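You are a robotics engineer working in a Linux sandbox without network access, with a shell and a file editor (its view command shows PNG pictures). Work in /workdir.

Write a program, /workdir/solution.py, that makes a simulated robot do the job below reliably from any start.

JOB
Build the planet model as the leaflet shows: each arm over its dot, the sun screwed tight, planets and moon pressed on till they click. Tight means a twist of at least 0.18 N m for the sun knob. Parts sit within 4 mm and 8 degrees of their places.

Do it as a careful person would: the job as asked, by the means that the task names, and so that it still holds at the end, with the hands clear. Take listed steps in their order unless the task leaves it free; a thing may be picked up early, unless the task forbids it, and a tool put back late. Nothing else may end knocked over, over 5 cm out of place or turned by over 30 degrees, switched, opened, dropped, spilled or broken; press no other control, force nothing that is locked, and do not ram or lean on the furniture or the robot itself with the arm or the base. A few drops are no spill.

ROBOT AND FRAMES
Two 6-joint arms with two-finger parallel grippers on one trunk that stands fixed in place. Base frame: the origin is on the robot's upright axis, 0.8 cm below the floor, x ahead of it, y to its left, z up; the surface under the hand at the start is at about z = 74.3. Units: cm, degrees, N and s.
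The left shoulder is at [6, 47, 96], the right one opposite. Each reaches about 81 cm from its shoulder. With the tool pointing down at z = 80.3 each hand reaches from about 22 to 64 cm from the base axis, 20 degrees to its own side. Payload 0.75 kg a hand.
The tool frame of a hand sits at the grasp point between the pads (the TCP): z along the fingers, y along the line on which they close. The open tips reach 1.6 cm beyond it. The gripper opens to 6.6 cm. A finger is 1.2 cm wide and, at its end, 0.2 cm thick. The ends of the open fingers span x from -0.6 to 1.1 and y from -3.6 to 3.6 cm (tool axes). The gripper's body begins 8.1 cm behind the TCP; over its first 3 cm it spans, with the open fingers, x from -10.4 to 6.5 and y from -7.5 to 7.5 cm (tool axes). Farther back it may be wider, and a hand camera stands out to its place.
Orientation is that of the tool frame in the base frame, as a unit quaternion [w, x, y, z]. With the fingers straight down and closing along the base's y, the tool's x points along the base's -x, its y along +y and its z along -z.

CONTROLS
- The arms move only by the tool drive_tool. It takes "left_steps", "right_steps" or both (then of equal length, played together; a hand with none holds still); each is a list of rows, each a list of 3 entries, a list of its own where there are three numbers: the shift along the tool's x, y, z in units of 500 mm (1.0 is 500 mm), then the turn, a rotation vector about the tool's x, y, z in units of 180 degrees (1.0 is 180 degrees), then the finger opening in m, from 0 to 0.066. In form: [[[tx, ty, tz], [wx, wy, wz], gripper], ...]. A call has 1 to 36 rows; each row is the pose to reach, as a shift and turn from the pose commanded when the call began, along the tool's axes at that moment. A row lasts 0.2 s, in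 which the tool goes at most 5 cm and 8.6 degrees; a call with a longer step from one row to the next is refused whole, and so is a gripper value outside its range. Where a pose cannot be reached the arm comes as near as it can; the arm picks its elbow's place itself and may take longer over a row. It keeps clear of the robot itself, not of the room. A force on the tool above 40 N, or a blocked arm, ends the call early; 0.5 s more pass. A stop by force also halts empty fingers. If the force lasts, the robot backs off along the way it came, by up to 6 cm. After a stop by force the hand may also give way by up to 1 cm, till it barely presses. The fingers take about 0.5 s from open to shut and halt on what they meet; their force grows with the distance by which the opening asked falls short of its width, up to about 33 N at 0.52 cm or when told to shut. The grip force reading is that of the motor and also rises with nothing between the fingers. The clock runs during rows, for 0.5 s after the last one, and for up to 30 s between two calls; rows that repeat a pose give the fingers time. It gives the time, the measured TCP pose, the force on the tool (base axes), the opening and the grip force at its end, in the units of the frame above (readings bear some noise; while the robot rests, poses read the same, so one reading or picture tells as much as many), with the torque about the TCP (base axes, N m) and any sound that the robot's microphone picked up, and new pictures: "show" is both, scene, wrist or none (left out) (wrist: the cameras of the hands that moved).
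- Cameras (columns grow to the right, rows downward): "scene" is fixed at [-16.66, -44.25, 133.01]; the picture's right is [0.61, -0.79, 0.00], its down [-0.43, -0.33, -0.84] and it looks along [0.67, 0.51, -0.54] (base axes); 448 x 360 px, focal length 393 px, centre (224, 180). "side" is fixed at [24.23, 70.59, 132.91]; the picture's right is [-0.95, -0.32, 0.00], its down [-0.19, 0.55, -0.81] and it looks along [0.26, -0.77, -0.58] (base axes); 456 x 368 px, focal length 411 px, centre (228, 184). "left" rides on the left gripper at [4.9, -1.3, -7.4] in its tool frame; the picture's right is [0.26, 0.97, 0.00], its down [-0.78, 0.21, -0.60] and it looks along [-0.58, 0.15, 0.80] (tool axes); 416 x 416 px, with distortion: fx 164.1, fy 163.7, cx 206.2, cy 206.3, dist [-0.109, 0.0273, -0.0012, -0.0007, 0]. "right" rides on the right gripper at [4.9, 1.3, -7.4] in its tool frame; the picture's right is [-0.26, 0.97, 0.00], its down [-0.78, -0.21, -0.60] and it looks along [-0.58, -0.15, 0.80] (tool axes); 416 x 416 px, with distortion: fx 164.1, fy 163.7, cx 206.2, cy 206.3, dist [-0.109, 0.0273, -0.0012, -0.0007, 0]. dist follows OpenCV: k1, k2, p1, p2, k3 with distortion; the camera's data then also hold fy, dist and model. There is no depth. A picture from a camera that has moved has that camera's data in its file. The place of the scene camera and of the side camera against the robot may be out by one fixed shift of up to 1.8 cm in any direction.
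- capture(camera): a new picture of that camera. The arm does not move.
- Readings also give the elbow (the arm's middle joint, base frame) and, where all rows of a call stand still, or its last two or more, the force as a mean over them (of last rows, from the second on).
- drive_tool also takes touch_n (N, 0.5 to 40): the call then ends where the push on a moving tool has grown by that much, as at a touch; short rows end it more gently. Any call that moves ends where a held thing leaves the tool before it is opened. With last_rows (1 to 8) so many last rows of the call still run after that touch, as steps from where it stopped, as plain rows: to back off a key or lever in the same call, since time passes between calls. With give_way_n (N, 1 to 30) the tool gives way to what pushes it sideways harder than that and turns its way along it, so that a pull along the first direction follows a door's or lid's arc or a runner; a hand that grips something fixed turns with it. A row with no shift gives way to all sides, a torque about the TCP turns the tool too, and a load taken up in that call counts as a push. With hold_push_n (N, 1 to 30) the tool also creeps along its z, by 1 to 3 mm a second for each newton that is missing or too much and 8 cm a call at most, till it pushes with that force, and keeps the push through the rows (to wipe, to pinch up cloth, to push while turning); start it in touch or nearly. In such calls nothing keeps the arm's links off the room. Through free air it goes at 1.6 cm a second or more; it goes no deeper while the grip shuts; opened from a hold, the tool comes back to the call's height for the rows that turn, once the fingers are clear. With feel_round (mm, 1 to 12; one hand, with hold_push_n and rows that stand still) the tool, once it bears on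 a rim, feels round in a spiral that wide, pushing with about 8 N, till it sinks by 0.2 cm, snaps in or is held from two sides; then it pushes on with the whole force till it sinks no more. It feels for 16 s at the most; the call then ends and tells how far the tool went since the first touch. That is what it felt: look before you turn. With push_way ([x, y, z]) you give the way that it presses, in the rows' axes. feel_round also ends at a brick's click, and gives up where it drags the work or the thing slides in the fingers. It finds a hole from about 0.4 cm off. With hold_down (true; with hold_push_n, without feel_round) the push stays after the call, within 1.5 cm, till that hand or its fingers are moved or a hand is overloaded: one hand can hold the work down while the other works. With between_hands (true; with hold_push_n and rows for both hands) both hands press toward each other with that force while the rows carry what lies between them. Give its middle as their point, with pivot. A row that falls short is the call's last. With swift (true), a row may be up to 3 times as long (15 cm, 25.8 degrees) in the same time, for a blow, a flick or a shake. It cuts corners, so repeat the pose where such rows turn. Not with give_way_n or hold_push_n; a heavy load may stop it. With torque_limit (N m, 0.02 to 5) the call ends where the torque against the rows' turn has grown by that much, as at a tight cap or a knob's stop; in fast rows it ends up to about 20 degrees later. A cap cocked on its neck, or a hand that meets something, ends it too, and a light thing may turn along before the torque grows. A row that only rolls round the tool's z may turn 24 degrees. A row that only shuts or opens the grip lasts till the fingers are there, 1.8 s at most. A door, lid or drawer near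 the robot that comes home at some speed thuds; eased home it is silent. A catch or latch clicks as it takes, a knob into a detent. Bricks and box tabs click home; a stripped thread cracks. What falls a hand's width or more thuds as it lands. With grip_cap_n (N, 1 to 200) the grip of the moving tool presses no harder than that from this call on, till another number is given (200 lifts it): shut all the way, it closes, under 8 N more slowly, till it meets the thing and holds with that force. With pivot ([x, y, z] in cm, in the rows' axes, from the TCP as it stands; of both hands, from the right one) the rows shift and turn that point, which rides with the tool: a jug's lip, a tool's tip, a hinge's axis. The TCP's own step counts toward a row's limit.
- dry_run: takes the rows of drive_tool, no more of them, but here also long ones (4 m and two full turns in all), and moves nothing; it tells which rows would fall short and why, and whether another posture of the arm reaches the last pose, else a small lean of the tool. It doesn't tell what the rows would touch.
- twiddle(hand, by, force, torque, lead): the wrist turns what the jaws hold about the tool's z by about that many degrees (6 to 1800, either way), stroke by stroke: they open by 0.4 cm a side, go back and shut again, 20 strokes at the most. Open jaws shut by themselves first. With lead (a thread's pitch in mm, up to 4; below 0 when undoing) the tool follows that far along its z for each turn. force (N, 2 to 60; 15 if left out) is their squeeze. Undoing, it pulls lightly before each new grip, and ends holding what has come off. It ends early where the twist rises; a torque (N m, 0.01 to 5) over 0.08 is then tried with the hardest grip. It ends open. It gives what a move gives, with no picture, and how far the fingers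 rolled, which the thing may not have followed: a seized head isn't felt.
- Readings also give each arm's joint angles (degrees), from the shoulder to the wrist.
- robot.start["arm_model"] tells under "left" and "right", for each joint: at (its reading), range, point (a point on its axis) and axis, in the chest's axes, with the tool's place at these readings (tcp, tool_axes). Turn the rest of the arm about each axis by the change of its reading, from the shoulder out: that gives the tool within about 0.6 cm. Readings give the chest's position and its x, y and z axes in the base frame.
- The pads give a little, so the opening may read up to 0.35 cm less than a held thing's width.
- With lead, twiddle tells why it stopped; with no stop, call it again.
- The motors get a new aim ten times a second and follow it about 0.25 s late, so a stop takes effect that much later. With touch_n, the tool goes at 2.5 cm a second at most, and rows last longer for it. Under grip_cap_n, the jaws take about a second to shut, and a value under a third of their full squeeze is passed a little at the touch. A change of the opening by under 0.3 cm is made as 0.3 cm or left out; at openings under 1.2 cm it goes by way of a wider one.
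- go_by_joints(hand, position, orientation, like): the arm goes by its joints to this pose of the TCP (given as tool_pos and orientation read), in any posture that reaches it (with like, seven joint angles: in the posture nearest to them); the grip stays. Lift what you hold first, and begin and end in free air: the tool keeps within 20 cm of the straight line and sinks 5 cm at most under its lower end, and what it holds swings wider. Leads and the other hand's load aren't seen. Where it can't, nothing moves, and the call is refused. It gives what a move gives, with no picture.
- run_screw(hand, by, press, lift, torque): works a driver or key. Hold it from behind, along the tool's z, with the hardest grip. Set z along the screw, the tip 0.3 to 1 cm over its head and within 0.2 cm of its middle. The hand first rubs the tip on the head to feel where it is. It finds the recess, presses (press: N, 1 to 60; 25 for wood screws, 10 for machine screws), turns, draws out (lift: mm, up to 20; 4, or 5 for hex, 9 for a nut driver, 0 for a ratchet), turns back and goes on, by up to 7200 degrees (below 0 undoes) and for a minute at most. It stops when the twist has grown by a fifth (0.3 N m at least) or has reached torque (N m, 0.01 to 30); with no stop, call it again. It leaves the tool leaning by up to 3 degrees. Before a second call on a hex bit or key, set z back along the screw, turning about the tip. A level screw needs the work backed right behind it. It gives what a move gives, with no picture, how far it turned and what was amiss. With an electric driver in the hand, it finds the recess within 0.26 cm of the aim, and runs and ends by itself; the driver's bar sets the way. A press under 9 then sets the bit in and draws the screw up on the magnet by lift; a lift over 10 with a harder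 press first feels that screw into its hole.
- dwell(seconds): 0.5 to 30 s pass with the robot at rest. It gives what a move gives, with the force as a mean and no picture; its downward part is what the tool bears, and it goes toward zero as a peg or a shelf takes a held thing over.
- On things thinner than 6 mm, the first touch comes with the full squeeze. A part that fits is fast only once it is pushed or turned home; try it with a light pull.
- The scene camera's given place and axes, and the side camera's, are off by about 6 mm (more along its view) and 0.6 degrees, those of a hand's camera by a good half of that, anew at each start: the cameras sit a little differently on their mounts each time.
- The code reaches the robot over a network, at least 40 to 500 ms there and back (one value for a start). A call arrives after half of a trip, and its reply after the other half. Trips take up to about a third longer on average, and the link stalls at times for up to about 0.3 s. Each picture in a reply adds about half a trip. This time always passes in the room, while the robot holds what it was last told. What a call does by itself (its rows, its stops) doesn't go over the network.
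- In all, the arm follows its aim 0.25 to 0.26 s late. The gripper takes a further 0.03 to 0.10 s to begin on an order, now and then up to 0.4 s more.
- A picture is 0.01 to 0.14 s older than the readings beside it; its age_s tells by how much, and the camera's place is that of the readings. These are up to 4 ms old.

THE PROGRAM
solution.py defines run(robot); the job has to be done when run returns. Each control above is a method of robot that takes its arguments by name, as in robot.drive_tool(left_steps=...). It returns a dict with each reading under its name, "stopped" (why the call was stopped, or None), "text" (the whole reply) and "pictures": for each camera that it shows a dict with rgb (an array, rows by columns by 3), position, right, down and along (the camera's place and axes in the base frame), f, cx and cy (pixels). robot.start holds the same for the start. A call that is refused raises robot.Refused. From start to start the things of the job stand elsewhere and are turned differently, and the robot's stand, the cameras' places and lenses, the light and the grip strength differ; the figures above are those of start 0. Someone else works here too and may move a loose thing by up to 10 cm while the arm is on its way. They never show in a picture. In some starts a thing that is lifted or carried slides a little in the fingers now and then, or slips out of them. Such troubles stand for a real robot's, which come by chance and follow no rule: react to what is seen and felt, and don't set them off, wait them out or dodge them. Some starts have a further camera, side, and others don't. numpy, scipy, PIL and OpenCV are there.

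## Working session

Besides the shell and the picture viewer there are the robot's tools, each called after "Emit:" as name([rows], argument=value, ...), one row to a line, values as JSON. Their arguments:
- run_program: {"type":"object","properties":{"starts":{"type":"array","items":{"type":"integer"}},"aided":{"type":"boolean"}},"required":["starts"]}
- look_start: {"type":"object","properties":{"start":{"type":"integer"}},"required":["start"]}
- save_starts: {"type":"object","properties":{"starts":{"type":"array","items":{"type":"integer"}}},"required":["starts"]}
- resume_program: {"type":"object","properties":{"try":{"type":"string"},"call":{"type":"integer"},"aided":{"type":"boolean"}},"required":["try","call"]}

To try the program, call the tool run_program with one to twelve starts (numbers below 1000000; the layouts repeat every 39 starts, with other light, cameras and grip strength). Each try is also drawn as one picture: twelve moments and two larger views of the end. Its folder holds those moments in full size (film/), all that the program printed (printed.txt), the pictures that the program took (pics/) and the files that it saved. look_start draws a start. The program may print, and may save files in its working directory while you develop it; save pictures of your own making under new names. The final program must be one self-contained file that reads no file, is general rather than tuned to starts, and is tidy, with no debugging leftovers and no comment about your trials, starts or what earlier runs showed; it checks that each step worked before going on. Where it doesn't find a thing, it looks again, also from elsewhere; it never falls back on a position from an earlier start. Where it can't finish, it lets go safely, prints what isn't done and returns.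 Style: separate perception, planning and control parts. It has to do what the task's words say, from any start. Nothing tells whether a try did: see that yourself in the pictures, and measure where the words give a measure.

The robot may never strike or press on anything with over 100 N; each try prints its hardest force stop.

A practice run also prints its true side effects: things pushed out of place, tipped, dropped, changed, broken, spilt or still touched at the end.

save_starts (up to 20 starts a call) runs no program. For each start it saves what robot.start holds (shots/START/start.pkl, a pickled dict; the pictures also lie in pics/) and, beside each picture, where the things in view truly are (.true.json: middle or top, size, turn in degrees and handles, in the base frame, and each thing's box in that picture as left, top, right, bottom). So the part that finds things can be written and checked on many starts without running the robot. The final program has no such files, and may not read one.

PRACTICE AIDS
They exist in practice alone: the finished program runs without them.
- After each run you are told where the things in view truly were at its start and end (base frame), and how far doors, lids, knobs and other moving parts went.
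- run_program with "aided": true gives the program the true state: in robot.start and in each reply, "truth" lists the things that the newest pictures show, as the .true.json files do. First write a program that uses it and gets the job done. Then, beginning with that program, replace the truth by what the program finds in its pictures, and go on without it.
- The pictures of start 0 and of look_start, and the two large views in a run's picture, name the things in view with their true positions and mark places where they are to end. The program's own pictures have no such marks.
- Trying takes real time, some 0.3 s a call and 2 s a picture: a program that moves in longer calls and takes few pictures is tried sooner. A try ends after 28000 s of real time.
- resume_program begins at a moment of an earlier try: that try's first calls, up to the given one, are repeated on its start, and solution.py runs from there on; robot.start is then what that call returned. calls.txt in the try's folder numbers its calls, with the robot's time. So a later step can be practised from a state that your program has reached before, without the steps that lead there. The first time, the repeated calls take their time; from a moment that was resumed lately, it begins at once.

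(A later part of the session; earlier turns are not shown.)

```bash
cd /workdir; cat src/i_build.py
```

```text
# ======================================================================================
# Control: building
# ======================================================================================

class Builder(Surveyor):
    """Carries out the leaflet's steps, one part after the other."""

    @staticmethod
    def follow_part(part, views, spread):
        """Bring a part's pose up to date from new pictures."""
        frame = track(part, part.pose, views, spread)
        if frame is None:
            part.lose()
            raise Setback(f"the {part} is not where it was")
        D('  fit', views[-1].index, views[-1].located, difference(frame, part.pose)) #D
        part.pose = frame

    def pick(self, part, move):
        """Go down to a part, watching it all the way, grip it and lift it."""
        hand, views, rise = move.hand, [], self.planner.rise(part, move.source)
        part.pose = move.source
        self.reach(hand, shifted(part.pose @ move.grasp, Z * rise), part.span + JAW_ROOM)
        for height in (rise, 3.5, 1.2):
            hand.settle(shifted(part.pose @ move.grasp, Z * height), 0.2)
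            views.append(self.look(hand))
            self.follow_part(part, views, spread_of(0.3, 0.03, 1.0 if part.kind == "arm" else 0.01, 3))
        hand.settle(part.pose @ move.grasp, 0.06)
        D('  at', difference(hand.tool, part.pose @ move.grasp), hand.force) #D
        hand.set_opening(0)
        D('  closed', hand.width, difference(hand.tool, part.pose @ move.grasp)) #D
        hand.load, hand.hold, hand.clicked = part, squared(part, inverse(hand.tool) @ part.pose), False
        hand.glide(shifted(hand.tool, Z * rise))
        self.check_hold(hand)

    def check_hold(self, hand):
        """See how the part lies in the fingers now, for it may have slid."""
        part, view = hand.load, self.look(hand)
        if not hand.gripping:
            raise Setback(f"the {part} is not in the fingers")
        tool = view.pose @ inverse(hand.mount)
        part.pose = track_load(part, tool @ hand.hold, view)
        D('  hold', view.index, view.located, difference(part.pose, tool @ hand.hold), hand.width, TR(part)) #D
        hand.hold = inverse(tool) @ part.pose

    def release(self, hand, rise):
        """Open the fingers and take the hand straight up."""
        part = hand.load
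        part.pose = hand.tool @ hand.hold
        hand.move_fingers(part.span + JAW_ROOM)
        D('  opened', difference(hand.tool @ hand.hold, part.pose)[:3]) #D
        hand.load = None
        hand.glide(shifted(hand.tool, Z * rise))

    def set_down(self, part, move):
        """Put the held part down, so that it can be taken in another way."""
        hand = move.hand
        self.reach(hand, shifted(move.target, 6 * Z) @ inverse(hand.hold))
        for height in (5, 0.6):
            hand.settle(shifted(move.target, Z * height) @ inverse(hand.hold), 0.2)
            self.check_hold(hand)
        hand.glide(shifted(move.target, -0.25 * Z) @ inverse(hand.hold), 0.3, learn=0)
        hand.let_up()
        self.release(hand, 6)
        part.pose[2, 3] = move.target[2, 3]
        self.look(hand) #D
        D('  put', TR(part)) #D

    def thread(self, part, move):
        """Slide the held arm or collar down the post."""
        hand, bottom = move.hand, move.target[2, 3] - part.foot
        dial = self.scene.dial #D

        def tool_at(height):
            return shifted(self.scene.seat(part, move.target), Z * (height - bottom)) @ inverse(hand.hold)

        self.reach(hand, tool_at(POST_TOP + 2))
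        for height in (POST_TOP + 0.4, POST_TOP + 0.3, POST_TOP - 1.2):
            self.check_hold(hand)
            hand.settle(tool_at(height))
        for height in list(np.arange(POST_SHOULDER - 0.3, bottom + 0.5, -2.0)) + [bottom]:
            for force in (0, 3, 8, 14):
                hand.glide(tool_at(height), 0.4, learn=0, push=-force * Z)
                D('  down %.1f' % (height - bottom), force, difference(hand.tool @ hand.hold, tool_at(height) @ hand.hold), hand.force) #D
                if hand.tool[2, 3] - tool_at(height)[2, 3] < 0.8:
                    break
        hand.glide(tool_at(bottom), 0.4, learn=0, push=-7 * Z)
        D('  home', difference(hand.tool @ hand.hold, self.scene.seat(part, move.target)), hand.force) #D
        miss = difference(hand.tool, tool_at(bottom))
        if length(miss[:2]) > 0.55 or not -0.55 < miss[2] < 0.8:
            raise Setback(f"the {part} does not come to rest on the post")
        hand.let_up()
        self.release(hand, POST_TOP + 2 - bottom)
        part.pose, part.fitted = self.scene.seat(part, move.target), True
        self.follow_part(part, [self.look(hand)], spread_of(0.1, 0.1, 1, 2))
        self.check_seat(part)
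        D('  end', TR(part), TR(dial), dial.pose[:2, 3]) #D

    def check_seat(self, part):
        """Accept an arm or the collar that is seen on the post if it is well down and over its dot."""
        seat = self.scene.seat(part)
        miss = difference(part.pose, seat)
        aligned = part.kind == "collar" or abs(miss[5]) < 8
        part.fitted = part.fast = aligned and length(miss[:2]) < 0.4 and miss[2] < 0.6
        if part.fast:
            part.pose = seat

    def engage(self, hand, rest):
        """Feel for the pin with light touches, till the held part sinks over it to the pose rest()."""
        def tool_at(offset):
            return shifted(rest(), offset) @ inverse(hand.hold)

        def miss():
            return difference(hand.tool @ hand.hold, rest())[:3]

        hand.settle(tool_at(1.1 * Z), 0.15)
        touches, sight = [], unit(difference(hand.tool @ hand.hold, hand.tool @ hand.mount)[:3])
        for _ in range(10):
            self.check_hold(hand)
            above = hand.dipped(hand.posture(tool_at(np.r_[next_probe(touches, sight), 0.55])), -0.35)
            hand.settle(hand.calibration.tool(above), 0.07, 8)
            _a = miss() #D
            hand.dip(miss()[2])
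            _b = miss() #D
            hand.bear_down(3)
            touches.append(miss()[:2])
            _c = miss() #D
            if -0.4 < miss()[2] < 0.35:
                hand.glide(tool_at(np.r_[touches[-1] / 2, -0.05]), learn=0, push=-4 * Z)
            D('  peck', len(touches), _a, _b, _c, miss()) #D
            sunk = hand.clicked or (length(miss()[:2]) < 0.33 and -0.35 < miss()[2] < 0.24)
            if sunk and (hand.let_up() or hand.clicked):
                return
            hand.dip(miss()[2] - 1.1)
        raise Setback(f"the {hand.load} does not go over its pin")

    def start_screw(self, knob, move):
        """Set the held knob on the tip of the post."""
        hand, seat = move.hand, partial(self.scene.seat, knob, move.target)
        self.reach(hand, shifted(seat(), 3.5 * Z) @ inverse(hand.hold))
        self.engage(hand, lambda: shifted(seat(), Z * THREAD_LENGTH))
        self.release(hand, 4)
        knob.fitted = True

    def tighten(self, knob):
        """Turn the knob clockwise, stroke by stroke, until the twist stops the hand.

        It counts as tight only when a fresh, slow stroke is stopped at once.
        """
        dial, seat = self.scene.dial, self.scene.seat(knob)[:3, 3]
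        knob.depth = 0.2
        hand, grasp, angles = self.planner.sweep(knob)

        def knob_at(angle):
            return pose(np.r_[dial.pose[:2, 3], knob.pose[2, 3]], turn(Z * angle))

        def circle_round(bearings, grip, **manner):
            hand.follow([hand.posture(knob_at(angle) @ grip) for angle in bearings], **manner)

        middle = len(angles) // 2
        self.reach(hand, shifted(knob_at(angles[middle]) @ grasp, 4 * Z), knob.span + JAW_ROOM)
        self.look(hand)
        hand.settle(knob_at(angles[middle]) @ grasp, 0.2)
        circle_round(angles[middle::-1], grasp)
        for turned in range(0, 10 * 360, angles[0] - angles[-1]):
            self.look(hand)
            hand.settle(knob_at(angles[0]) @ grasp, 0.12, 3)
            hand.set_opening(0)
            if hand.width < knob.radius:
                knob.lose()
                raise Setback(f"the {knob} is not on the post")
            grip = inverse(knob_at(angles[0])) @ hand.tool
            slow = np.linspace(angles[0], angles[4], 10)[1:]
            push = np.r_[np.clip(4 * (seat - dial.pose[:3, 3])[:2], -3, 3), -2.5]
            for bearings in [angles[1:]] if turned else [slow, angles[5:]]:
                try:
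                    circle_round(bearings, grip, learn=0, push=push, torque_limit=0.22)
                except Setback as stop:
                    D('  turned', turned, bearings is slow, hand.reply[hand.side + '_torque'], TR(knob), TR(dial)) #D
                    knob.fast = bearings is slow and "torque" in str(stop)
                    hand.set_opening(knob.span + JAW_ROOM)
                    return self.recover()
            knob.pose[2, 3] = max(knob.pose[2, 3] - SCREW_PITCH * (angles[0] - angles[-1]) / 360, seat[2])
            hand.set_opening(knob.span + JAW_ROOM)
            circle_round(angles[-2::-1], grasp)
        raise Setback(f"the {knob} does not get tight")

    def set_on_pin(self, ball, move):
        """Find the held ball's pin and leave the ball on it."""
        hand, scene, views = move.hand, self.scene, []
        seat = scene.seat(ball, move.target)
        above = shifted(seat, 4.5 * Z) @ inverse(hand.hold)
        for tool in self.planner.peeks(hand, above, seat[:3, 3] - Z * ball.foot):
            self.reach(hand, tool)
            views.append(self.look(hand))
        pin = find_pin(scene.arm_of(ball).pose, scene.pin_offset(ball), views)
        if pin is None:
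            raise Setback(f"the pin for the {ball} is not to be seen")
        seat[:3, 3] = pin[:3, 3] + Z * ball.foot
        hand.glide(above)
        self.engage(hand, lambda: shifted(seat, Z * CLICK_TRAVEL))
        self.release(hand, 4)
        ball.pose, ball.fitted, ball.fast = seat, True, hand.clicked

    def press(self, ball):
        """Press straight down on the ball with the shut fingertips, harder each time, till it clicks."""
        hand, tool = self.planner.touch(ball)
        touch, hand.clicked = inverse(ball.pose) @ tool, False
        self.reach(hand, shifted(tool, 3 * Z), ball.span + JAW_ROOM)
        self.follow_part(ball, [self.look(hand)], spread_of(0.1, 0.03, 0.01, 0.01))
        hand.set_opening(0)
        try:
            for force in (13, 17, 21, 25):
                hand.settle(shifted(ball.pose @ touch, 0.7 * Z), 0.1)
                hand.dip(difference(hand.tool, ball.pose @ touch)[2] - 0.1)
                for share in (0.2, 1):
                    hand.bear_down(share * force)
                    D('  push %.0f' % (share * force), difference(hand.tool, ball.pose @ touch), hand.force, hand.width) #D
                    if length(difference(hand.tool, ball.pose @ touch)[:3]) > 0.8 and not hand.clicked:
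                        ball.lose()
                        raise Setback(f"the fingertips do not meet the {ball}")
                hand.dip(-0.8)
                if hand.clicked:
                    return hand.glide(shifted(hand.tool, 3.5 * Z))
            raise Setback(f"the {ball} does not click")
        finally:
            ball.fast = hand.clicked

    def recover(self):
        """After a setback, take note of what was dropped and bring the hands clear."""
        if not all(hand.in_step for hand in self.hands):
            for hand in self.hands:  # A stop sets the commanded poses of both arms to the measured ones.
                hand.command, hand.in_step = hand.joints, False
        for hand in self.hands:
            if hand.load is not None and not hand.gripping:
                hand.load.pose = hand.tool @ hand.hold
                hand.load.lose()
                hand.load = None
            for _ in range(12):
                higher = hand.calibration.joints(shifted(hand.tool, 1.5 * Z))
                if hand.tool[2, 3] > POST_TOP + 6 or self.planner.strain(hand, higher) == np.inf:
                    break
                hand.follow([higher], learn=0)
            if not hand.in_step:
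                hand.jump(hand.idle_command(hand.joints))

    def advance(self, part, troubled):
        """Take the next step that a part needs."""
        loose = part.pose is not None and not part.fitted and all(hand.load is None for hand in self.hands)
        if loose and (troubled or part.kind != "arm" or tilt(part.pose) > LEVEL):
            self.inspect(part)
        if part.pose is None:
            self.search(part)
        if part.pose is None:
            raise Blocked(f"the {part} is nowhere to be seen")
        if part.fitted:
            return {"knob": self.tighten, "ball": self.press}.get(part.kind, self.check_seat)(part)
        move, final = self.planner.next_move(part)
        D(part, move.hand.side, 'lean %.0f yb %.0f cost %.1f' % (np.degrees(np.arcsin(move.grasp[2, 0])), bearing(move.grasp[:, 1]), move.cost), final, move.hand.reply['clock']) #D
        if move.hand.load is None:
            self.pick(part, move)
        steps = {"arm": self.thread, "collar": self.thread, "knob": self.start_screw, "ball": self.set_on_pin}
        return (steps[part.kind] if final else self.set_down)(part, move)

    def fit(self, part):
        """Bring a part to its seat and make it fast, trying again after setbacks."""
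        troubled, blocks = False, 0
        for _ in range(24):
            try:
                if troubled:
                    self.recover()
                if part.fast or blocks > 2:
                    return
                self.advance(part, troubled)
                troubled = False
            except Setback as setback:
                print(f"Setback: {setback}")
                SAVE(self, f'{part.name}{part.kind}{_}') #D
                troubled, blocks = True, blocks + isinstance(setback, Blocked)

    def build(self):
        """Fit the parts in their order. Only a ball can be left out without barring the rest."""
        self.survey()
        for part in self.scene.parts:
            SAVE(self, part.name + part.kind) #D
            self.fit(part)
            if not part.fast:
                if part.kind != "ball":
                    return
                self.stand_clear()

    def stand_clear(self):
        """Put down what is still held and park both hands."""
        self.recover()
        for hand in self.hands:
            if hand.load is not None:
                self.set_down(hand.load, self.planner.way_down(hand))
        for hand in self.hands:
            self.make_room(hand)


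def run(robot):
    builder = Builder(robot)
    for stage in (builder.build, builder.stand_clear):
        try:
            stage()
        except Setback as setback:
            print(f"Stopped: {setback}")
    undone = [str(part) for part in builder.scene.parts if not part.fast]
    print("Not done: " + ", ".join(undone) if undone else "The planet model is built.")
```

```bash
cd /workdir; cat src/h_watch.py; cat src/e_find.py
```

```text
# ======================================================================================
# Control: looking round
# ======================================================================================

class Surveyor:
    """Takes the hands' cameras about and keeps the scene up to date."""

    # Places of the left hand from the dial's middle, with heading and lean; the right mirrors them.
    TOUR = [((-10, 6, 20), 100, -10), ((-6, 12, 24), 180, 0), ((0, 18, 19), 70, -10), ((-10, 20, 18), 225, 0),
            ((-8, 24, 20), 180, 0), ((-4, 26, 20), 135, 0), ((0, 30, 19), 90, 0), ((3, 30, 18), 270, 0),
            ((-19, 28, 22), 200, 0), ((-20, 10, 24), 130, 0), ((-18, 20, 22), 80, 0)]

    def __init__(self, robot):
        self.robot, self.scene = robot, Scene()
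        self.hands = [Hand(robot, side, pose([-50, 0, -74.3])) for side in ("left", "right")]
        self.planner = Planner(self.scene, self.hands)

    def look(self, hand):
        """A new picture; where it shows enough printed lines, they calibrate the arm."""
        view, dial = hand.picture(), self.scene.dial
        view.pose, spread = hand.calibration.predict(hand.joints, hand.mount)
        fix = locate(view, spread, None if dial.pose is None else dial.pose[:2, 3])
        view.located = fix is not None
        view.mask_gripper(view.pose @ inverse(hand.mount), hand.width)
        if view.located:
            hand.calibration.correct(hand.joints, hand.mount, view.pose, fix.information)
            self.scene.clutter = weeded(self.scene.clutter, view)
            if fix.centre is not None:
                yaw = find_dial_yaw(fix.centre, [view], 0 if dial.pose is None else bearing(dial.pose[:3, 0]))
                self.scene.move_dial(pose(np.r_[fix.centre, 0], turn(Z * yaw)))
        return view

    def tour(self, hand):
        """Pictures of the hand's half of the table, from above all that stands on it."""
        views = []
        for place, heading, lean in self.TOUR:
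            middle = np.zeros(3) if self.scene.dial.pose is None else self.scene.dial.pose[:3, 3]
            tool = pose(middle + np.multiply(place, [1, hand.sign, 1]), aim(heading * hand.sign, lean))
            while (joints := hand.calibration.joints(tool)) is None or joints[2] < 30:
                tool = shifted(tool, [-1, hand.sign, 0])
            hand.follow([joints])
            views.append(self.look(hand))
        hand.follow([hand.home])
        return views

    def survey(self):
        """Calibrate both hands and find the dial, the leaflet, the mat and the parts."""
        scene, views = self.scene, []
        for hand in self.hands:
            hand.jump(hand.home)
        for hand in self.hands:
            seen = self.tour(hand)
            mean = View(dict(self.robot.start["pictures"][hand.side], rgb=np.mean([v.rgb for v in seen], 0)))
            mean.pose = hand.mount
            hand.remount(fit_mount(mean, hand.width))
            for view in seen:
                view.mask_gripper(view.pose @ inverse(hand.mount), hand.width)
            views += [view for view in seen if view.located]
        if scene.dial.pose is None:
            raise Setback("the dial was not found")
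        centre = scene.dial.pose[:2, 3]
        scene.move_dial(pose(np.r_[centre, 0], turn(Z * find_dial_yaw(centre, best_views(views, np.r_[centre, 0])))))
        mosaic = Mosaic(views, centre + [-30, -44], centre + [36, 44])
        scene.leaflet.pose, scene.mat = find_leaflet(scene.leaflet, mosaic), find_mat(mosaic)
        for part, frame in find_parts(scene, mosaic).items():
            part.pose = frame
        scene.clutter = find_clutter(scene, mosaic)
        for part in scene.parts:
            if part.pose is None:
                self.search(part)

    def views_of(self, point, elevations, nearest):
        """Pictures of a point from different sides, taken by the nearer hand."""
        hand = min(self.hands, key=lambda hand: length(apply(hand.calibration.base(), hand.linkage.shoulder) - point))
        views = []
        self.make_room(hand)
        for elevation in elevations:
            joints = self.planner.viewpoint(hand, point, (elevation, elevation - 12), nearest * 1.2 ** np.arange(5),
                                            [unit(point - view.position) for view in views])
            if joints is not None:
                self.travel(hand, joints, OPEN)
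                views.append(self.look(hand))
        return views

    def inspect(self, part):
        """Look closely at how a part stands or lies; it is lost if it is not there."""
        views = self.views_of(part.pose[:3, 3], [88, 55, 55, 55], 11.5)
        located = [view for view in views if view.located]
        trusted = located if len(located) > 1 else views
        frame = track(part, fit_any_way(part, part.pose, trusted), trusted, spread_of(0.3, 0.3, 0.01, 0.01))
        D('  inspect', part, frame is not None and (difference(frame, part.pose), frame[2, 3], tilt(frame)), [view.index for view in views], len(located), TR(part)) #D
        if frame is None:
            part.lose()
        else:
            part.pose = grounded(part, find_axis(part, frame, views) if part.round else frame)

    def search(self, part):
        """Look for a part where it last was, in its seat or on the table, then all over the table."""
        scene, seat, last = self.scene, self.scene.seat, part.last_place
        spots = [scene.dial.pose[:2, 3] + shift for shift in product((12, -12), (-30, 30, -11, 11))]
        if last is not None:
            spots = sorted(spots + [last[:2]], key=lambda spot: length(spot - last[:2]))
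            if last[2] > POST_FOOT and length(seat(part)[:2, 3] - last[:2]) < 4:
                views = self.views_of(seat(part)[:3, 3], [60] * 3, 14)
                part.pose = track(part, seat(part), views, spread_of(0.2, 0.3, 1, 3))
                part.fitted = part.pose is not None
                D('  on seat?', part.fitted and difference(part.pose, seat(part)), TR(part)) #D
        mirages = []
        while spots and part.pose is None:
            spot = spots.pop(0)
            views = [view for view in self.views_of(np.r_[spot, DIAL_TOP], [72] * 4, 16) if view.located]
            mosaic = Mosaic(views, spot - 17, spot + 17)
            while views and (found := find_parts(scene, mosaic, True, mirages)):
                for missing, frame in found.items():
                    missing.pose = frame
                    D('  found', missing, frame[:3, 3], last, 'tilt %.0f' % tilt(frame), TR(missing), [view.index for view in views]) #D
                    self.inspect(missing)
                    if missing.pose is None:
                        mirages.append([*frame[:3, 3], 1])

    def make_room(self, hand):
        """Park the other hand."""
        for other in self.hands:
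            if other is not hand and other.load is None and np.abs(other.joints - other.home)[:3].max() > 5:
                other.follow(sum(self.planner.route(other, np.r_[other.home[:5], other.joints[5]]), []))

    def travel(self, hand, joints, opening=None):
        """Take a hand to joints through free air, and its fingers to an opening on the way."""
        self.make_room(hand)
        first, last = self.planner.route(hand, joints, opening)
        if opening in (None, hand.opening):
            return hand.follow(first + last)
        if first:
            hand.follow(first)
        hand.set_opening(opening)
        hand.follow(last)

    def reach(self, hand, tool, opening=None):
        self.travel(hand, hand.posture(tool), opening)


# ======================================================================================
# Perception: where the things are
# ======================================================================================

def spread_of(shift, height, tilt, yaw):
    """The covariance of a pose from its standard deviations."""
    return np.diag(np.square([shift, shift, height, tilt, tilt, yaw]))


def profiles(view, points, directions, offsets):
    """For points of edges: which of them the view shows, their normals in the picture, and
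    how steeply the colour changes across the edge at these offsets (pixels)."""
    pixels = view.project(points)
    along = unit(view.project(points + 0.05 * directions) - pixels)
    normals = along[..., ::-1] * [1, -1]
    seen = view.shows(pixels - 2 * normals) & view.shows(pixels + 2 * normals)
    spots = pixels[seen, None] + offsets[:, None] * normals[seen, None]
    across, lengthwise = (length(view.sample(spots + 0.8 * way[seen, None], view.tones)
                                 - view.sample(spots - 0.8 * way[seen, None], view.tones))
                          for way in (normals, along))
    return seen, normals[seen], np.maximum(across - lengthwise, 0)


def edge_profiles(thing, frame, view, offsets):
    """The visible edge points of a thing, with their normals and profiles."""
    points, directions = thing.outline(apply(inverse(frame), view.position), frame[2, :3])
    seen, normals, steepness = profiles(view, apply(frame, points), directions @ frame[:3, :3].T, offsets)
    return apply(frame, points[seen]), normals, steepness


def fit_edges(thing, frame, views, spread, windows=(3, 3, 2, 2, 1.5, 1.2, 1.2, 1.2)):
    """The pose near frame, known to the covariance spread, that lays the thing's edges on
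    those in the pictures; windows are the widths (pixels) of the successive searches."""
    guess, prior = frame, np.linalg.inv(spread)
    for window in windows:
        information, pull = prior.copy(), prior @ difference(guess, frame)
        offsets = np.arange(-2.5 * window, 2.5 * window + 0.01, 0.5)
        for view in views:
            points, normals, steepness = edge_profiles(thing, frame, view, offsets)
            votes = np.square(steepness) * np.exp(-0.5 * (offsets / window) ** 2) + 1e-6
            misses = 1.3 * (votes @ offsets) / votes.sum(1)
            slopes = np.stack([((view.project(points + 0.01 * way) - view.project(points)) * normals).sum(1)
                               for way in np.eye(3)], 1) / 0.01
            slopes = np.c_[slopes, np.radians(np.cross(points - frame[:3, 3], slopes))]
            weights = np.tanh(votes.max(1) / 0.03) * robust_weights(misses, 1.5 * window)
            # Blur and shading make a small sphere look larger or smaller, so its size is not used.
            weighted = (slopes - (thing.kind == "ball") * weights @ slopes / (weights.sum() + 1)).T * weights
            information += weighted @ slopes
            pull += weighted @ misses
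        frame = nudged(frame, np.linalg.solve(information, pull))
    return frame


def edge_support(thing, frame, views):
    """For each visible edge point, from 0 to 1, how clearly an edge shows just there."""
    offsets = np.array([-0.5, 0.5, -4, 4])
    steepness = np.concatenate([edge_profiles(thing, frame, view, offsets)[2] for view in views])
    return np.tanh(np.maximum(steepness[:, :2].max(1) - steepness[:, 2:].min(1), 0) ** 2 / 0.02)


def best_views(views, point, count=7):
    """The nearest of the views that show a point from well above."""
    showing = [view for view in views
               if view.shows(view.project(point[None]))[0] and unit(view.position - point)[2] > 0.35]
    return sorted(showing, key=lambda view: length(view.position - point))[:count]


def resemblance(tones, colour):
    """From 0 to 1, how much tones are like a colour; strong colours vary more with the light."""
    tolerance = [0.7, 0.36, 0.36] + np.abs(tone(colour)) * [0, 0.25, 0.25]
    return np.exp(-np.square((tones - tone(colour)) / tolerance).sum(-1))


class Mosaic:
    """What most of the views agree on in level planes over a patch of the table."""

    STEP = 0.2

    def __init__(self, views, low, high):
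        self.views, self.layers = views, {}
        self.points = np.stack(np.meshgrid(*(np.arange(a, b, self.STEP) for a, b in zip(low, high)), [0],
                                           indexing="ij"), -1)[:, :, 0]

    def layer(self, height):
        height = round(height / 0.4) * 0.4
        if height not in self.layers:
            stack = []
            for view in self.views:
                pixels = view.project(self.points + Z * height)
                seen = view.shows(pixels) & (unit(view.position - self.points)[..., 2] > 0.5)
                stack.append(np.where(seen[..., None], view.sample(pixels, view.tones), np.float32(9)))
            stack = np.sort(stack, 0)
            middle = np.maximum((stack < 9).sum(0, keepdims=True) - 1, 0) // 2
            self.layers[height] = cv2.GaussianBlur(np.take_along_axis(stack, middle, 0)[0], (0, 0), 0.7)
        return self.layers[height]

    def discs(self, colour, radius, height, count):
        """The likeliest middles of discs of a colour that stand out from their surroundings."""
        layer = self.layer(height)
        alike, score = resemblance(layer, colour), []
        for way in spoke(np.arange(0, 360, 30.0))[:, :2] / self.STEP:
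            inner, outer = (tuple(np.round(way * reach).astype(int)) for reach in (0.7 * radius, radius + 0.5))
            contrast = length(np.roll(layer, inner, (0, 1)) - np.roll(layer, outer, (0, 1)))
            score.append(np.roll(alike, inner, (0, 1)) * np.tanh(contrast / 0.25))
        score = np.mean(np.sqrt(score), 0) ** 2
        peaks = (score == ndimage.maximum_filter(score, 9)) & (score > 0.15)
        return list(self.points[peaks][np.argsort(-score[peaks])[:count]] + Z * height)


def likeness(part, frame, views):
    """From 0 to 1, how well the part's colour shows where it would be."""
    face = part.radius * 0.72 * spoke(np.arange(0, 360, 30.0))
    face = apply(frame, face * 0.7 if part.round else face + Z * part.foot * frame[2, 2])
    tones = np.array([view.sample(view.project(face), view.tones) for view in views])
    shades = [part.colour] + SHADES.get(part.colour, [])
    return max(resemblance(np.median(tones, (0, 1)), shade) for shade in shades)


def merit(part, frame, views):
    """From 0 to 1, how well the pictures bear out the part at this pose."""
    if not views:
        return 0.0
    support = edge_support(part, frame, views)
    return support.sum() / (len(support) + 2 * len(views)) * likeness(part, frame, views) ** 0.5


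def track(part, frame, views, spread):
    """The part's pose near frame, or None if the pictures do not show it there."""
    best, most = None, 0.3 if part.fitted else 0.42
    for shift in np.r_[[[0, 0, 0]], 0.6 * spoke(np.arange(0, 360, 60.0))]:
        fitted = fit_edges(part, shifted(frame, shift), views, spread, (5, 4, 3, 3, 2, 2, 1.5, 1.2, 1.2, 1.2))
        worth = merit(part, fitted, views)
        if worth > most:
            best, most = fitted, worth + 0.03
        if most > 0.75:
            break
    return best


def track_load(part, frame, view):
    """The pose of a held part that was at frame, but may have shifted a little in the fingers."""
    spread = spread_of(0.05, 0.15 if part.kind == "knob" else 0.04, 1.0 if part.kind == "arm" else 0.3, 1.5)
    return fit_edges(part, frame, [view], spread, (2.5, 2, 2, 1.5, 1.2, 1.2))


def find_pin(hub, offset, views):
    """The pose of the pin at this offset from a hub, whose play lets it swing; or None."""
    pin = make_pin()
    guesses = [spun(hub, np.degrees(aside / offset[0])) @ pose(offset + X * outward)
               for outward, aside in product((-0.08, 0, 0.08), np.arange(-0.7, 0.71, 0.07))]
    guess = max(guesses, key=lambda frame: merit(pin, frame, views))
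    frame = fit_edges(pin, guess, views, spread_of(0.1, 0.005, 0.01, 0.01), (1.5, 1.2, 1.2, 1.2))
    D('  pin', difference(frame, hub @ pose(offset)), 'merit %.2f' % merit(pin, frame, views), [view.index for view in views]) #D
    return frame if merit(pin, frame, views) > 0.3 else None


def axis_evidence(ball, centre, axes, view):
    """For each of these directions of a ball's z, how well the view bears out its brass
    socket and its ring. Edges near the ball's own outline tell nothing."""
    eye, axes = view.position - centre, axes[:, None]

    def evidence(points, directions, exposed=True, brass=True):
        sights = unit(eye - points)
        tangents = np.cross(points, sights)
        beyond = length(tangents) - ball.radius
        on_outline = (np.abs(beyond) < 0.17) & (np.abs((unit(tangents) * directions).sum(-1)) > 0.6)
        seen, normals, steepness = profiles(view, centre + points, directions, np.array([-0.4, 0.4]))
        beside = view.sample(view.project(centre + points[seen]) + [1.3 * normals, -1.3 * normals], view.tones)
        warmth = np.clip((beside[..., 1] - beside[..., 2]).max(0) / 0.7, 0, 1) if brass else 1
        support = np.zeros(seen.shape)
        support[seen] = np.tanh(steepness.max(1) ** 2 / 0.04) * warmth - 0.4
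        telling = exposed & ~on_outline & ((beyond > 0) | ((points * sights).sum(-1) > 0))
        return (support * telling * length(np.cross(directions, sights))).sum(1)

    side, spokes = unit(np.cross(axes, eye)), spoke(np.arange(0, 360, 22.5))
    outward = spokes[:, :1] * side + spokes[:, 1:2] * np.cross(side, axes)
    around, facing = np.cross(axes, outward), axes @ eye < -ball.foot
    root = np.sqrt(ball.radius ** 2 - ball.base ** 2)
    shank = -np.linspace(root + 0.08, ball.foot - 0.08, 3)[:, None] * axes
    total = 0.5 * evidence(0.4 * ball.base * outward - ball.foot * axes, around, facing)
    for depth, flank in ((root, side), (ball.foot, -side)):
        total += evidence(ball.base * outward - depth * axes, around, facing | (spokes[:, 1] > 0.1))
        total += evidence(shank + ball.base * flank, axes)
    return total + 2 * evidence(ball.span / 2 * outward, around, ball.span > 2 * ball.radius, False)


def find_axis(ball, frame, views):
    """The pose of a ball with its z turned away from its socket; upright unless it plainly is not."""
    centres = [fit_edges(ball, frame, [view], spread_of(0.3, 0.3, 0.01, 0.01))[:3, 3] for view in views]
    axis = Z
    for cap, count in ((180, 900), (12, 150)):
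        heights = np.linspace(1, np.cos(np.radians(cap)), count)[:, None]
        axes = spoke(np.arange(count) * 137.5) * np.sqrt(1 - heights ** 2) + Z * heights
        axes = np.r_[[Z], axes @ swing(Z, axis).T]
        evidence = sum(axis_evidence(ball, centre, axes, view) for centre, view in zip(centres, views))
        axis = axes[evidence.argmax()]
    toppled = evidence.max() - max(evidence[0], 0) > (1.5 if axis[2] < 0.8 else 6) and axis[2] < 0.95
    D('  axis', axis, 'tilt %.0f ev %.1f/%.1f%s' % (np.degrees(np.arccos(axis[2])), evidence.max(), evidence[0], '!' * int(toppled))) #D
    return pose(frame[:3, 3], swing(Z, axis if toppled else Z))


def fit_any_way(part, frame, views):
    """The best pose near frame of a part that may be tilted."""
    guesses = [frame]
    if part.kind == "hub":
        guesses = [nudged(spun(frame, spin), [0, 0, 0, 0, 0, yaw])
                   for spin in (0, 20, 40) for yaw in range(0, 180, 30 if tilt(frame) > TOPPLED else 180)]
    elif len(part.edges):
        guesses += [nudged(frame, np.r_[0, 0, 0, tip]) for tip in 28 * spoke(np.arange(0, 360, 60.0))]
    spread = spread_of(0.4, 0.4, 15 if len(guesses) > 1 else 0.01, 15)
    return max((fit_edges(part, guess, views, spread) for guess in guesses),
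               key=lambda fitted: merit(part, fitted, views) - min(tilt(fitted), TOPPLED) / 250)


def look_alikes(part, mosaic, fallen):
    """Fitted poses of what may be this ball, collar or hub.
    One that has fallen may also be on the dial, and a hub on its side."""
    rise, radius = 0 if part.round else part.foot, max(part.radius, length(part.body[:, :2]).max() + 0.3)
    for ground in GROUNDS[:2 + fallen]:
        postures = [(min(part.foot, part.radius) if ground else part.foot, rise, radius, 0)]
        if fallen and part.kind == "hub":
            postures.append((1.45, 1.0, 0.75, 90))
        for height, above, size, slant in postures:
            for point in mosaic.discs(part.colour, size, ground + height + above, 9 if part.kind == "hub" else 5):
                views = best_views(mosaic.views, point)
                if len(views) > 1:
                    yield fit_any_way(part, pose(point - Z * above, turn(X * slant)), views)


def arms_on(hub, arms, views):
    """The likeliest poses of these arms with their hub at this one, and the evidence for each."""
    def evidence(arm, frame):
        return (edge_support(arm, frame, views) - 0.4).sum() / (50 * len(views))

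    views, spread = best_views(views, hub[:3, 3] + 6 * Z, 9) or views, spread_of(0.1, 0.1, 5, 3)
    stub = make_hub(line([1.6, 0, 0], [3.8, 0, 0], ROD_RADIUS))
    starts = sorted((fit_edges(stub, spun(hub, yaw), views, spread, (2, 2, 1.2)) for yaw in range(0, 360, 60)),
                    key=partial(evidence, stub))[-3:]
    for arm, start in product(arms, starts):
        level = pose(start[:3, 3], turn(Z * bearing(start[:3, 0])))
        rolled = max((start @ pose(rotation=turn(X * roll)) for roll in np.r_[-36:37:4, 144:217:4]),
                     key=partial(evidence, arm))
        frame = max((fit_edges(arm, guess, views, spread) for guess in (level, rolled)), key=partial(evidence, arm))
        yield arm, frame, evidence(arm, frame)


def grounded(part, frame):
    """A part's pose as it was seen, made to rest on the table, the mat or the dial if it nearly does."""
    if part.kind != "arm" and tilt(frame) < LEVEL:
        frame = pose(frame[:3, 3])
    gap = min(part.rest_height(frame) + GROUNDS - frame[2, 3], key=abs)
    return shifted(frame, Z * gap) if abs(gap) < 0.45 else frame


def find_parts(scene, mosaic, fallen=False, ruled_out=()):
    """The poses of those of the scene's missing parts that the mosaic shows outside the spheres ruled out."""
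    def free(frame):
        return min(*scene.headroom(frame[None, :3, 3]), *(length(taken[:, :3] - frame[:3, 3]) - taken[:, 3])) > 0.25

    parts, taken = [part for part in scene.parts if part.pose is None], np.array([*scene.obstacles(), *ruled_out])
    offers, arms = [], [part for part in parts if part.kind == "arm"]
    for part in [part for part in parts if part.kind != "arm"] + [make_hub()] * bool(arms):
        tried, rated = [], [(merit(part, frame, best_views(mosaic.views, frame[:3, 3])), frame)
                            for frame in look_alikes(part, mosaic, fallen)]
        for worth, frame in sorted(rated, key=lambda pair: -pair[0]):
            if worth < 0.4 or not free(frame):
                continue
            if part.kind != "hub":
                offers.append((part, frame, worth * (1 + part.body[:, 3].sum())))
            elif all(length(frame[:3, 3] - point) > 1 for point in tried):
                offers += [(arm, fitted, 10 + evidence)
                           for arm, fitted, evidence in arms_on(frame, arms, mosaic.views) if evidence > 0.25]
                tried.append(frame[:3, 3])
    found = {}
    for part, frame, _ in sorted(offers, key=lambda offer: -offer[2]):
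        if part not in found and free(frame):
            found[part], taken = grounded(part, frame), np.r_[taken, part.spheres(frame)]
    return found


def find_leaflet(leaflet, mosaic):
    """The leaflet's pose, from the front edge of the paper that shows behind the mat."""
    layer = mosaic.layer(0.0)
    paper = (length(layer[..., 1:]) < 0.3) & (layer[..., 0] > tone(MAT_COLOUR)[0] + 0.3) & (layer[..., 0] < 8)
    labels, count = ndimage.label(ndimage.binary_opening(paper, iterations=2))
    if not count:
        return None
    points = mosaic.points[labels == np.bincount(labels[labels > 0]).argmax()]
    yaw = max(np.arange(-30, 30.0), key=lambda a: np.percentile((points - points.mean(0)) @ spoke(a), 0.5))
    near, far = np.percentile(points @ turn(Z * yaw), [0.5, 99.5], axis=0)
    guess = pose(turn(Z * yaw) @ [near[0] - 0.4, (near[1] + far[1]) / 2, -MAT_THICKNESS], turn(Z * yaw))
    return fit_edges(leaflet, guess, mosaic.views, spread_of(2, 0.01, 0.01, 5), (9, 9, 6, 6, 4, 3, 2, 2))


def find_dial_yaw(centre, views, last=None):
    """The dial's turn, at which its dots lie on the right rings; last if too few of them show."""
    yaws, scores = np.arange(0, 360, 0.25), []
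    rim = np.multiply.outer([DOT_RADIUS - 0.15, DOT_RADIUS + 0.15], spoke(np.arange(0, 360, 30.0)))
    for view, ((angle, _), radius) in product(views, zip(ARMS.values(), RING_RADII)):
        pixels = view.project(np.r_[centre, DIAL_TOP] + radius * spoke(yaws + angle) + rim[:, :, None])
        inner, outer = view.sample(pixels, view.tones)[..., 0]
        contrast = np.tanh(np.maximum(inner - outer, 0) / 0.8) * view.shows(pixels).all(0)
        scores.append(np.sort(contrast, 0)[:7].mean(0) / len(views))
    score = ndimage.gaussian_filter1d(np.sum(scores, 0), 3, mode="wrap")
    if last is not None:
        score = score - np.where(np.abs(wrap(yaws - last)) < 5, 0.8, 1.2)
    return yaws[score.argmax()] if score.max() >= 0 else last


def find_mat(mosaic):
    """The mat's least and greatest corner."""
    green = length(mosaic.layer(0.0)[..., 1:] - tone(MAT_COLOUR)[1:]) < 0.35
    rows, columns = (np.flatnonzero(green.sum(axis) * mosaic.STEP > 8)[[0, -1]] for axis in (1, 0))
    return mosaic.points[rows, columns] - [Z * MAT_THICKNESS, Z * 0]


def find_clutter(scene, mosaic):
    """Spheres over the pegs and rests on the mat, apart from the things known."""
    layer, known = mosaic.layer(0.4) - tone(MAT_COLOUR), scene.obstacles()
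    inside = ((mosaic.points > scene.mat[0] + 1) & (mosaic.points < scene.mat[1] - 1))[..., :2].all(-1)
    inside &= length(mosaic.points - scene.dial.pose[:3, 3]) > DIAL_RADIUS
    points = mosaic.points[(layer[..., 1] > 0.4) & (layer[..., 0] > 0.1) & (layer[..., 0] < 3) & inside]
    low = known[known[:, 2] < 3]
    apart = (cdist(points[:, :2], low[:, :2]) - low[:, 3]).min(1) > 0.2
    return np.c_[points[apart] + 0.25 * Z, np.full(apart.sum(), 0.25)]


def weeded(clutter, view):
    """The clutter without the spheres through which a view shows the bare mat."""
    bare = cv2.erode(mat_mask(view.rgb).astype(np.uint8) & view.clear, np.ones((3, 3)))
    near = length(clutter[:, :3] - view.position) < 20
    return clutter[~(near & (view.sample(view.project(clutter[:, :3]), bare) > 0))]
```

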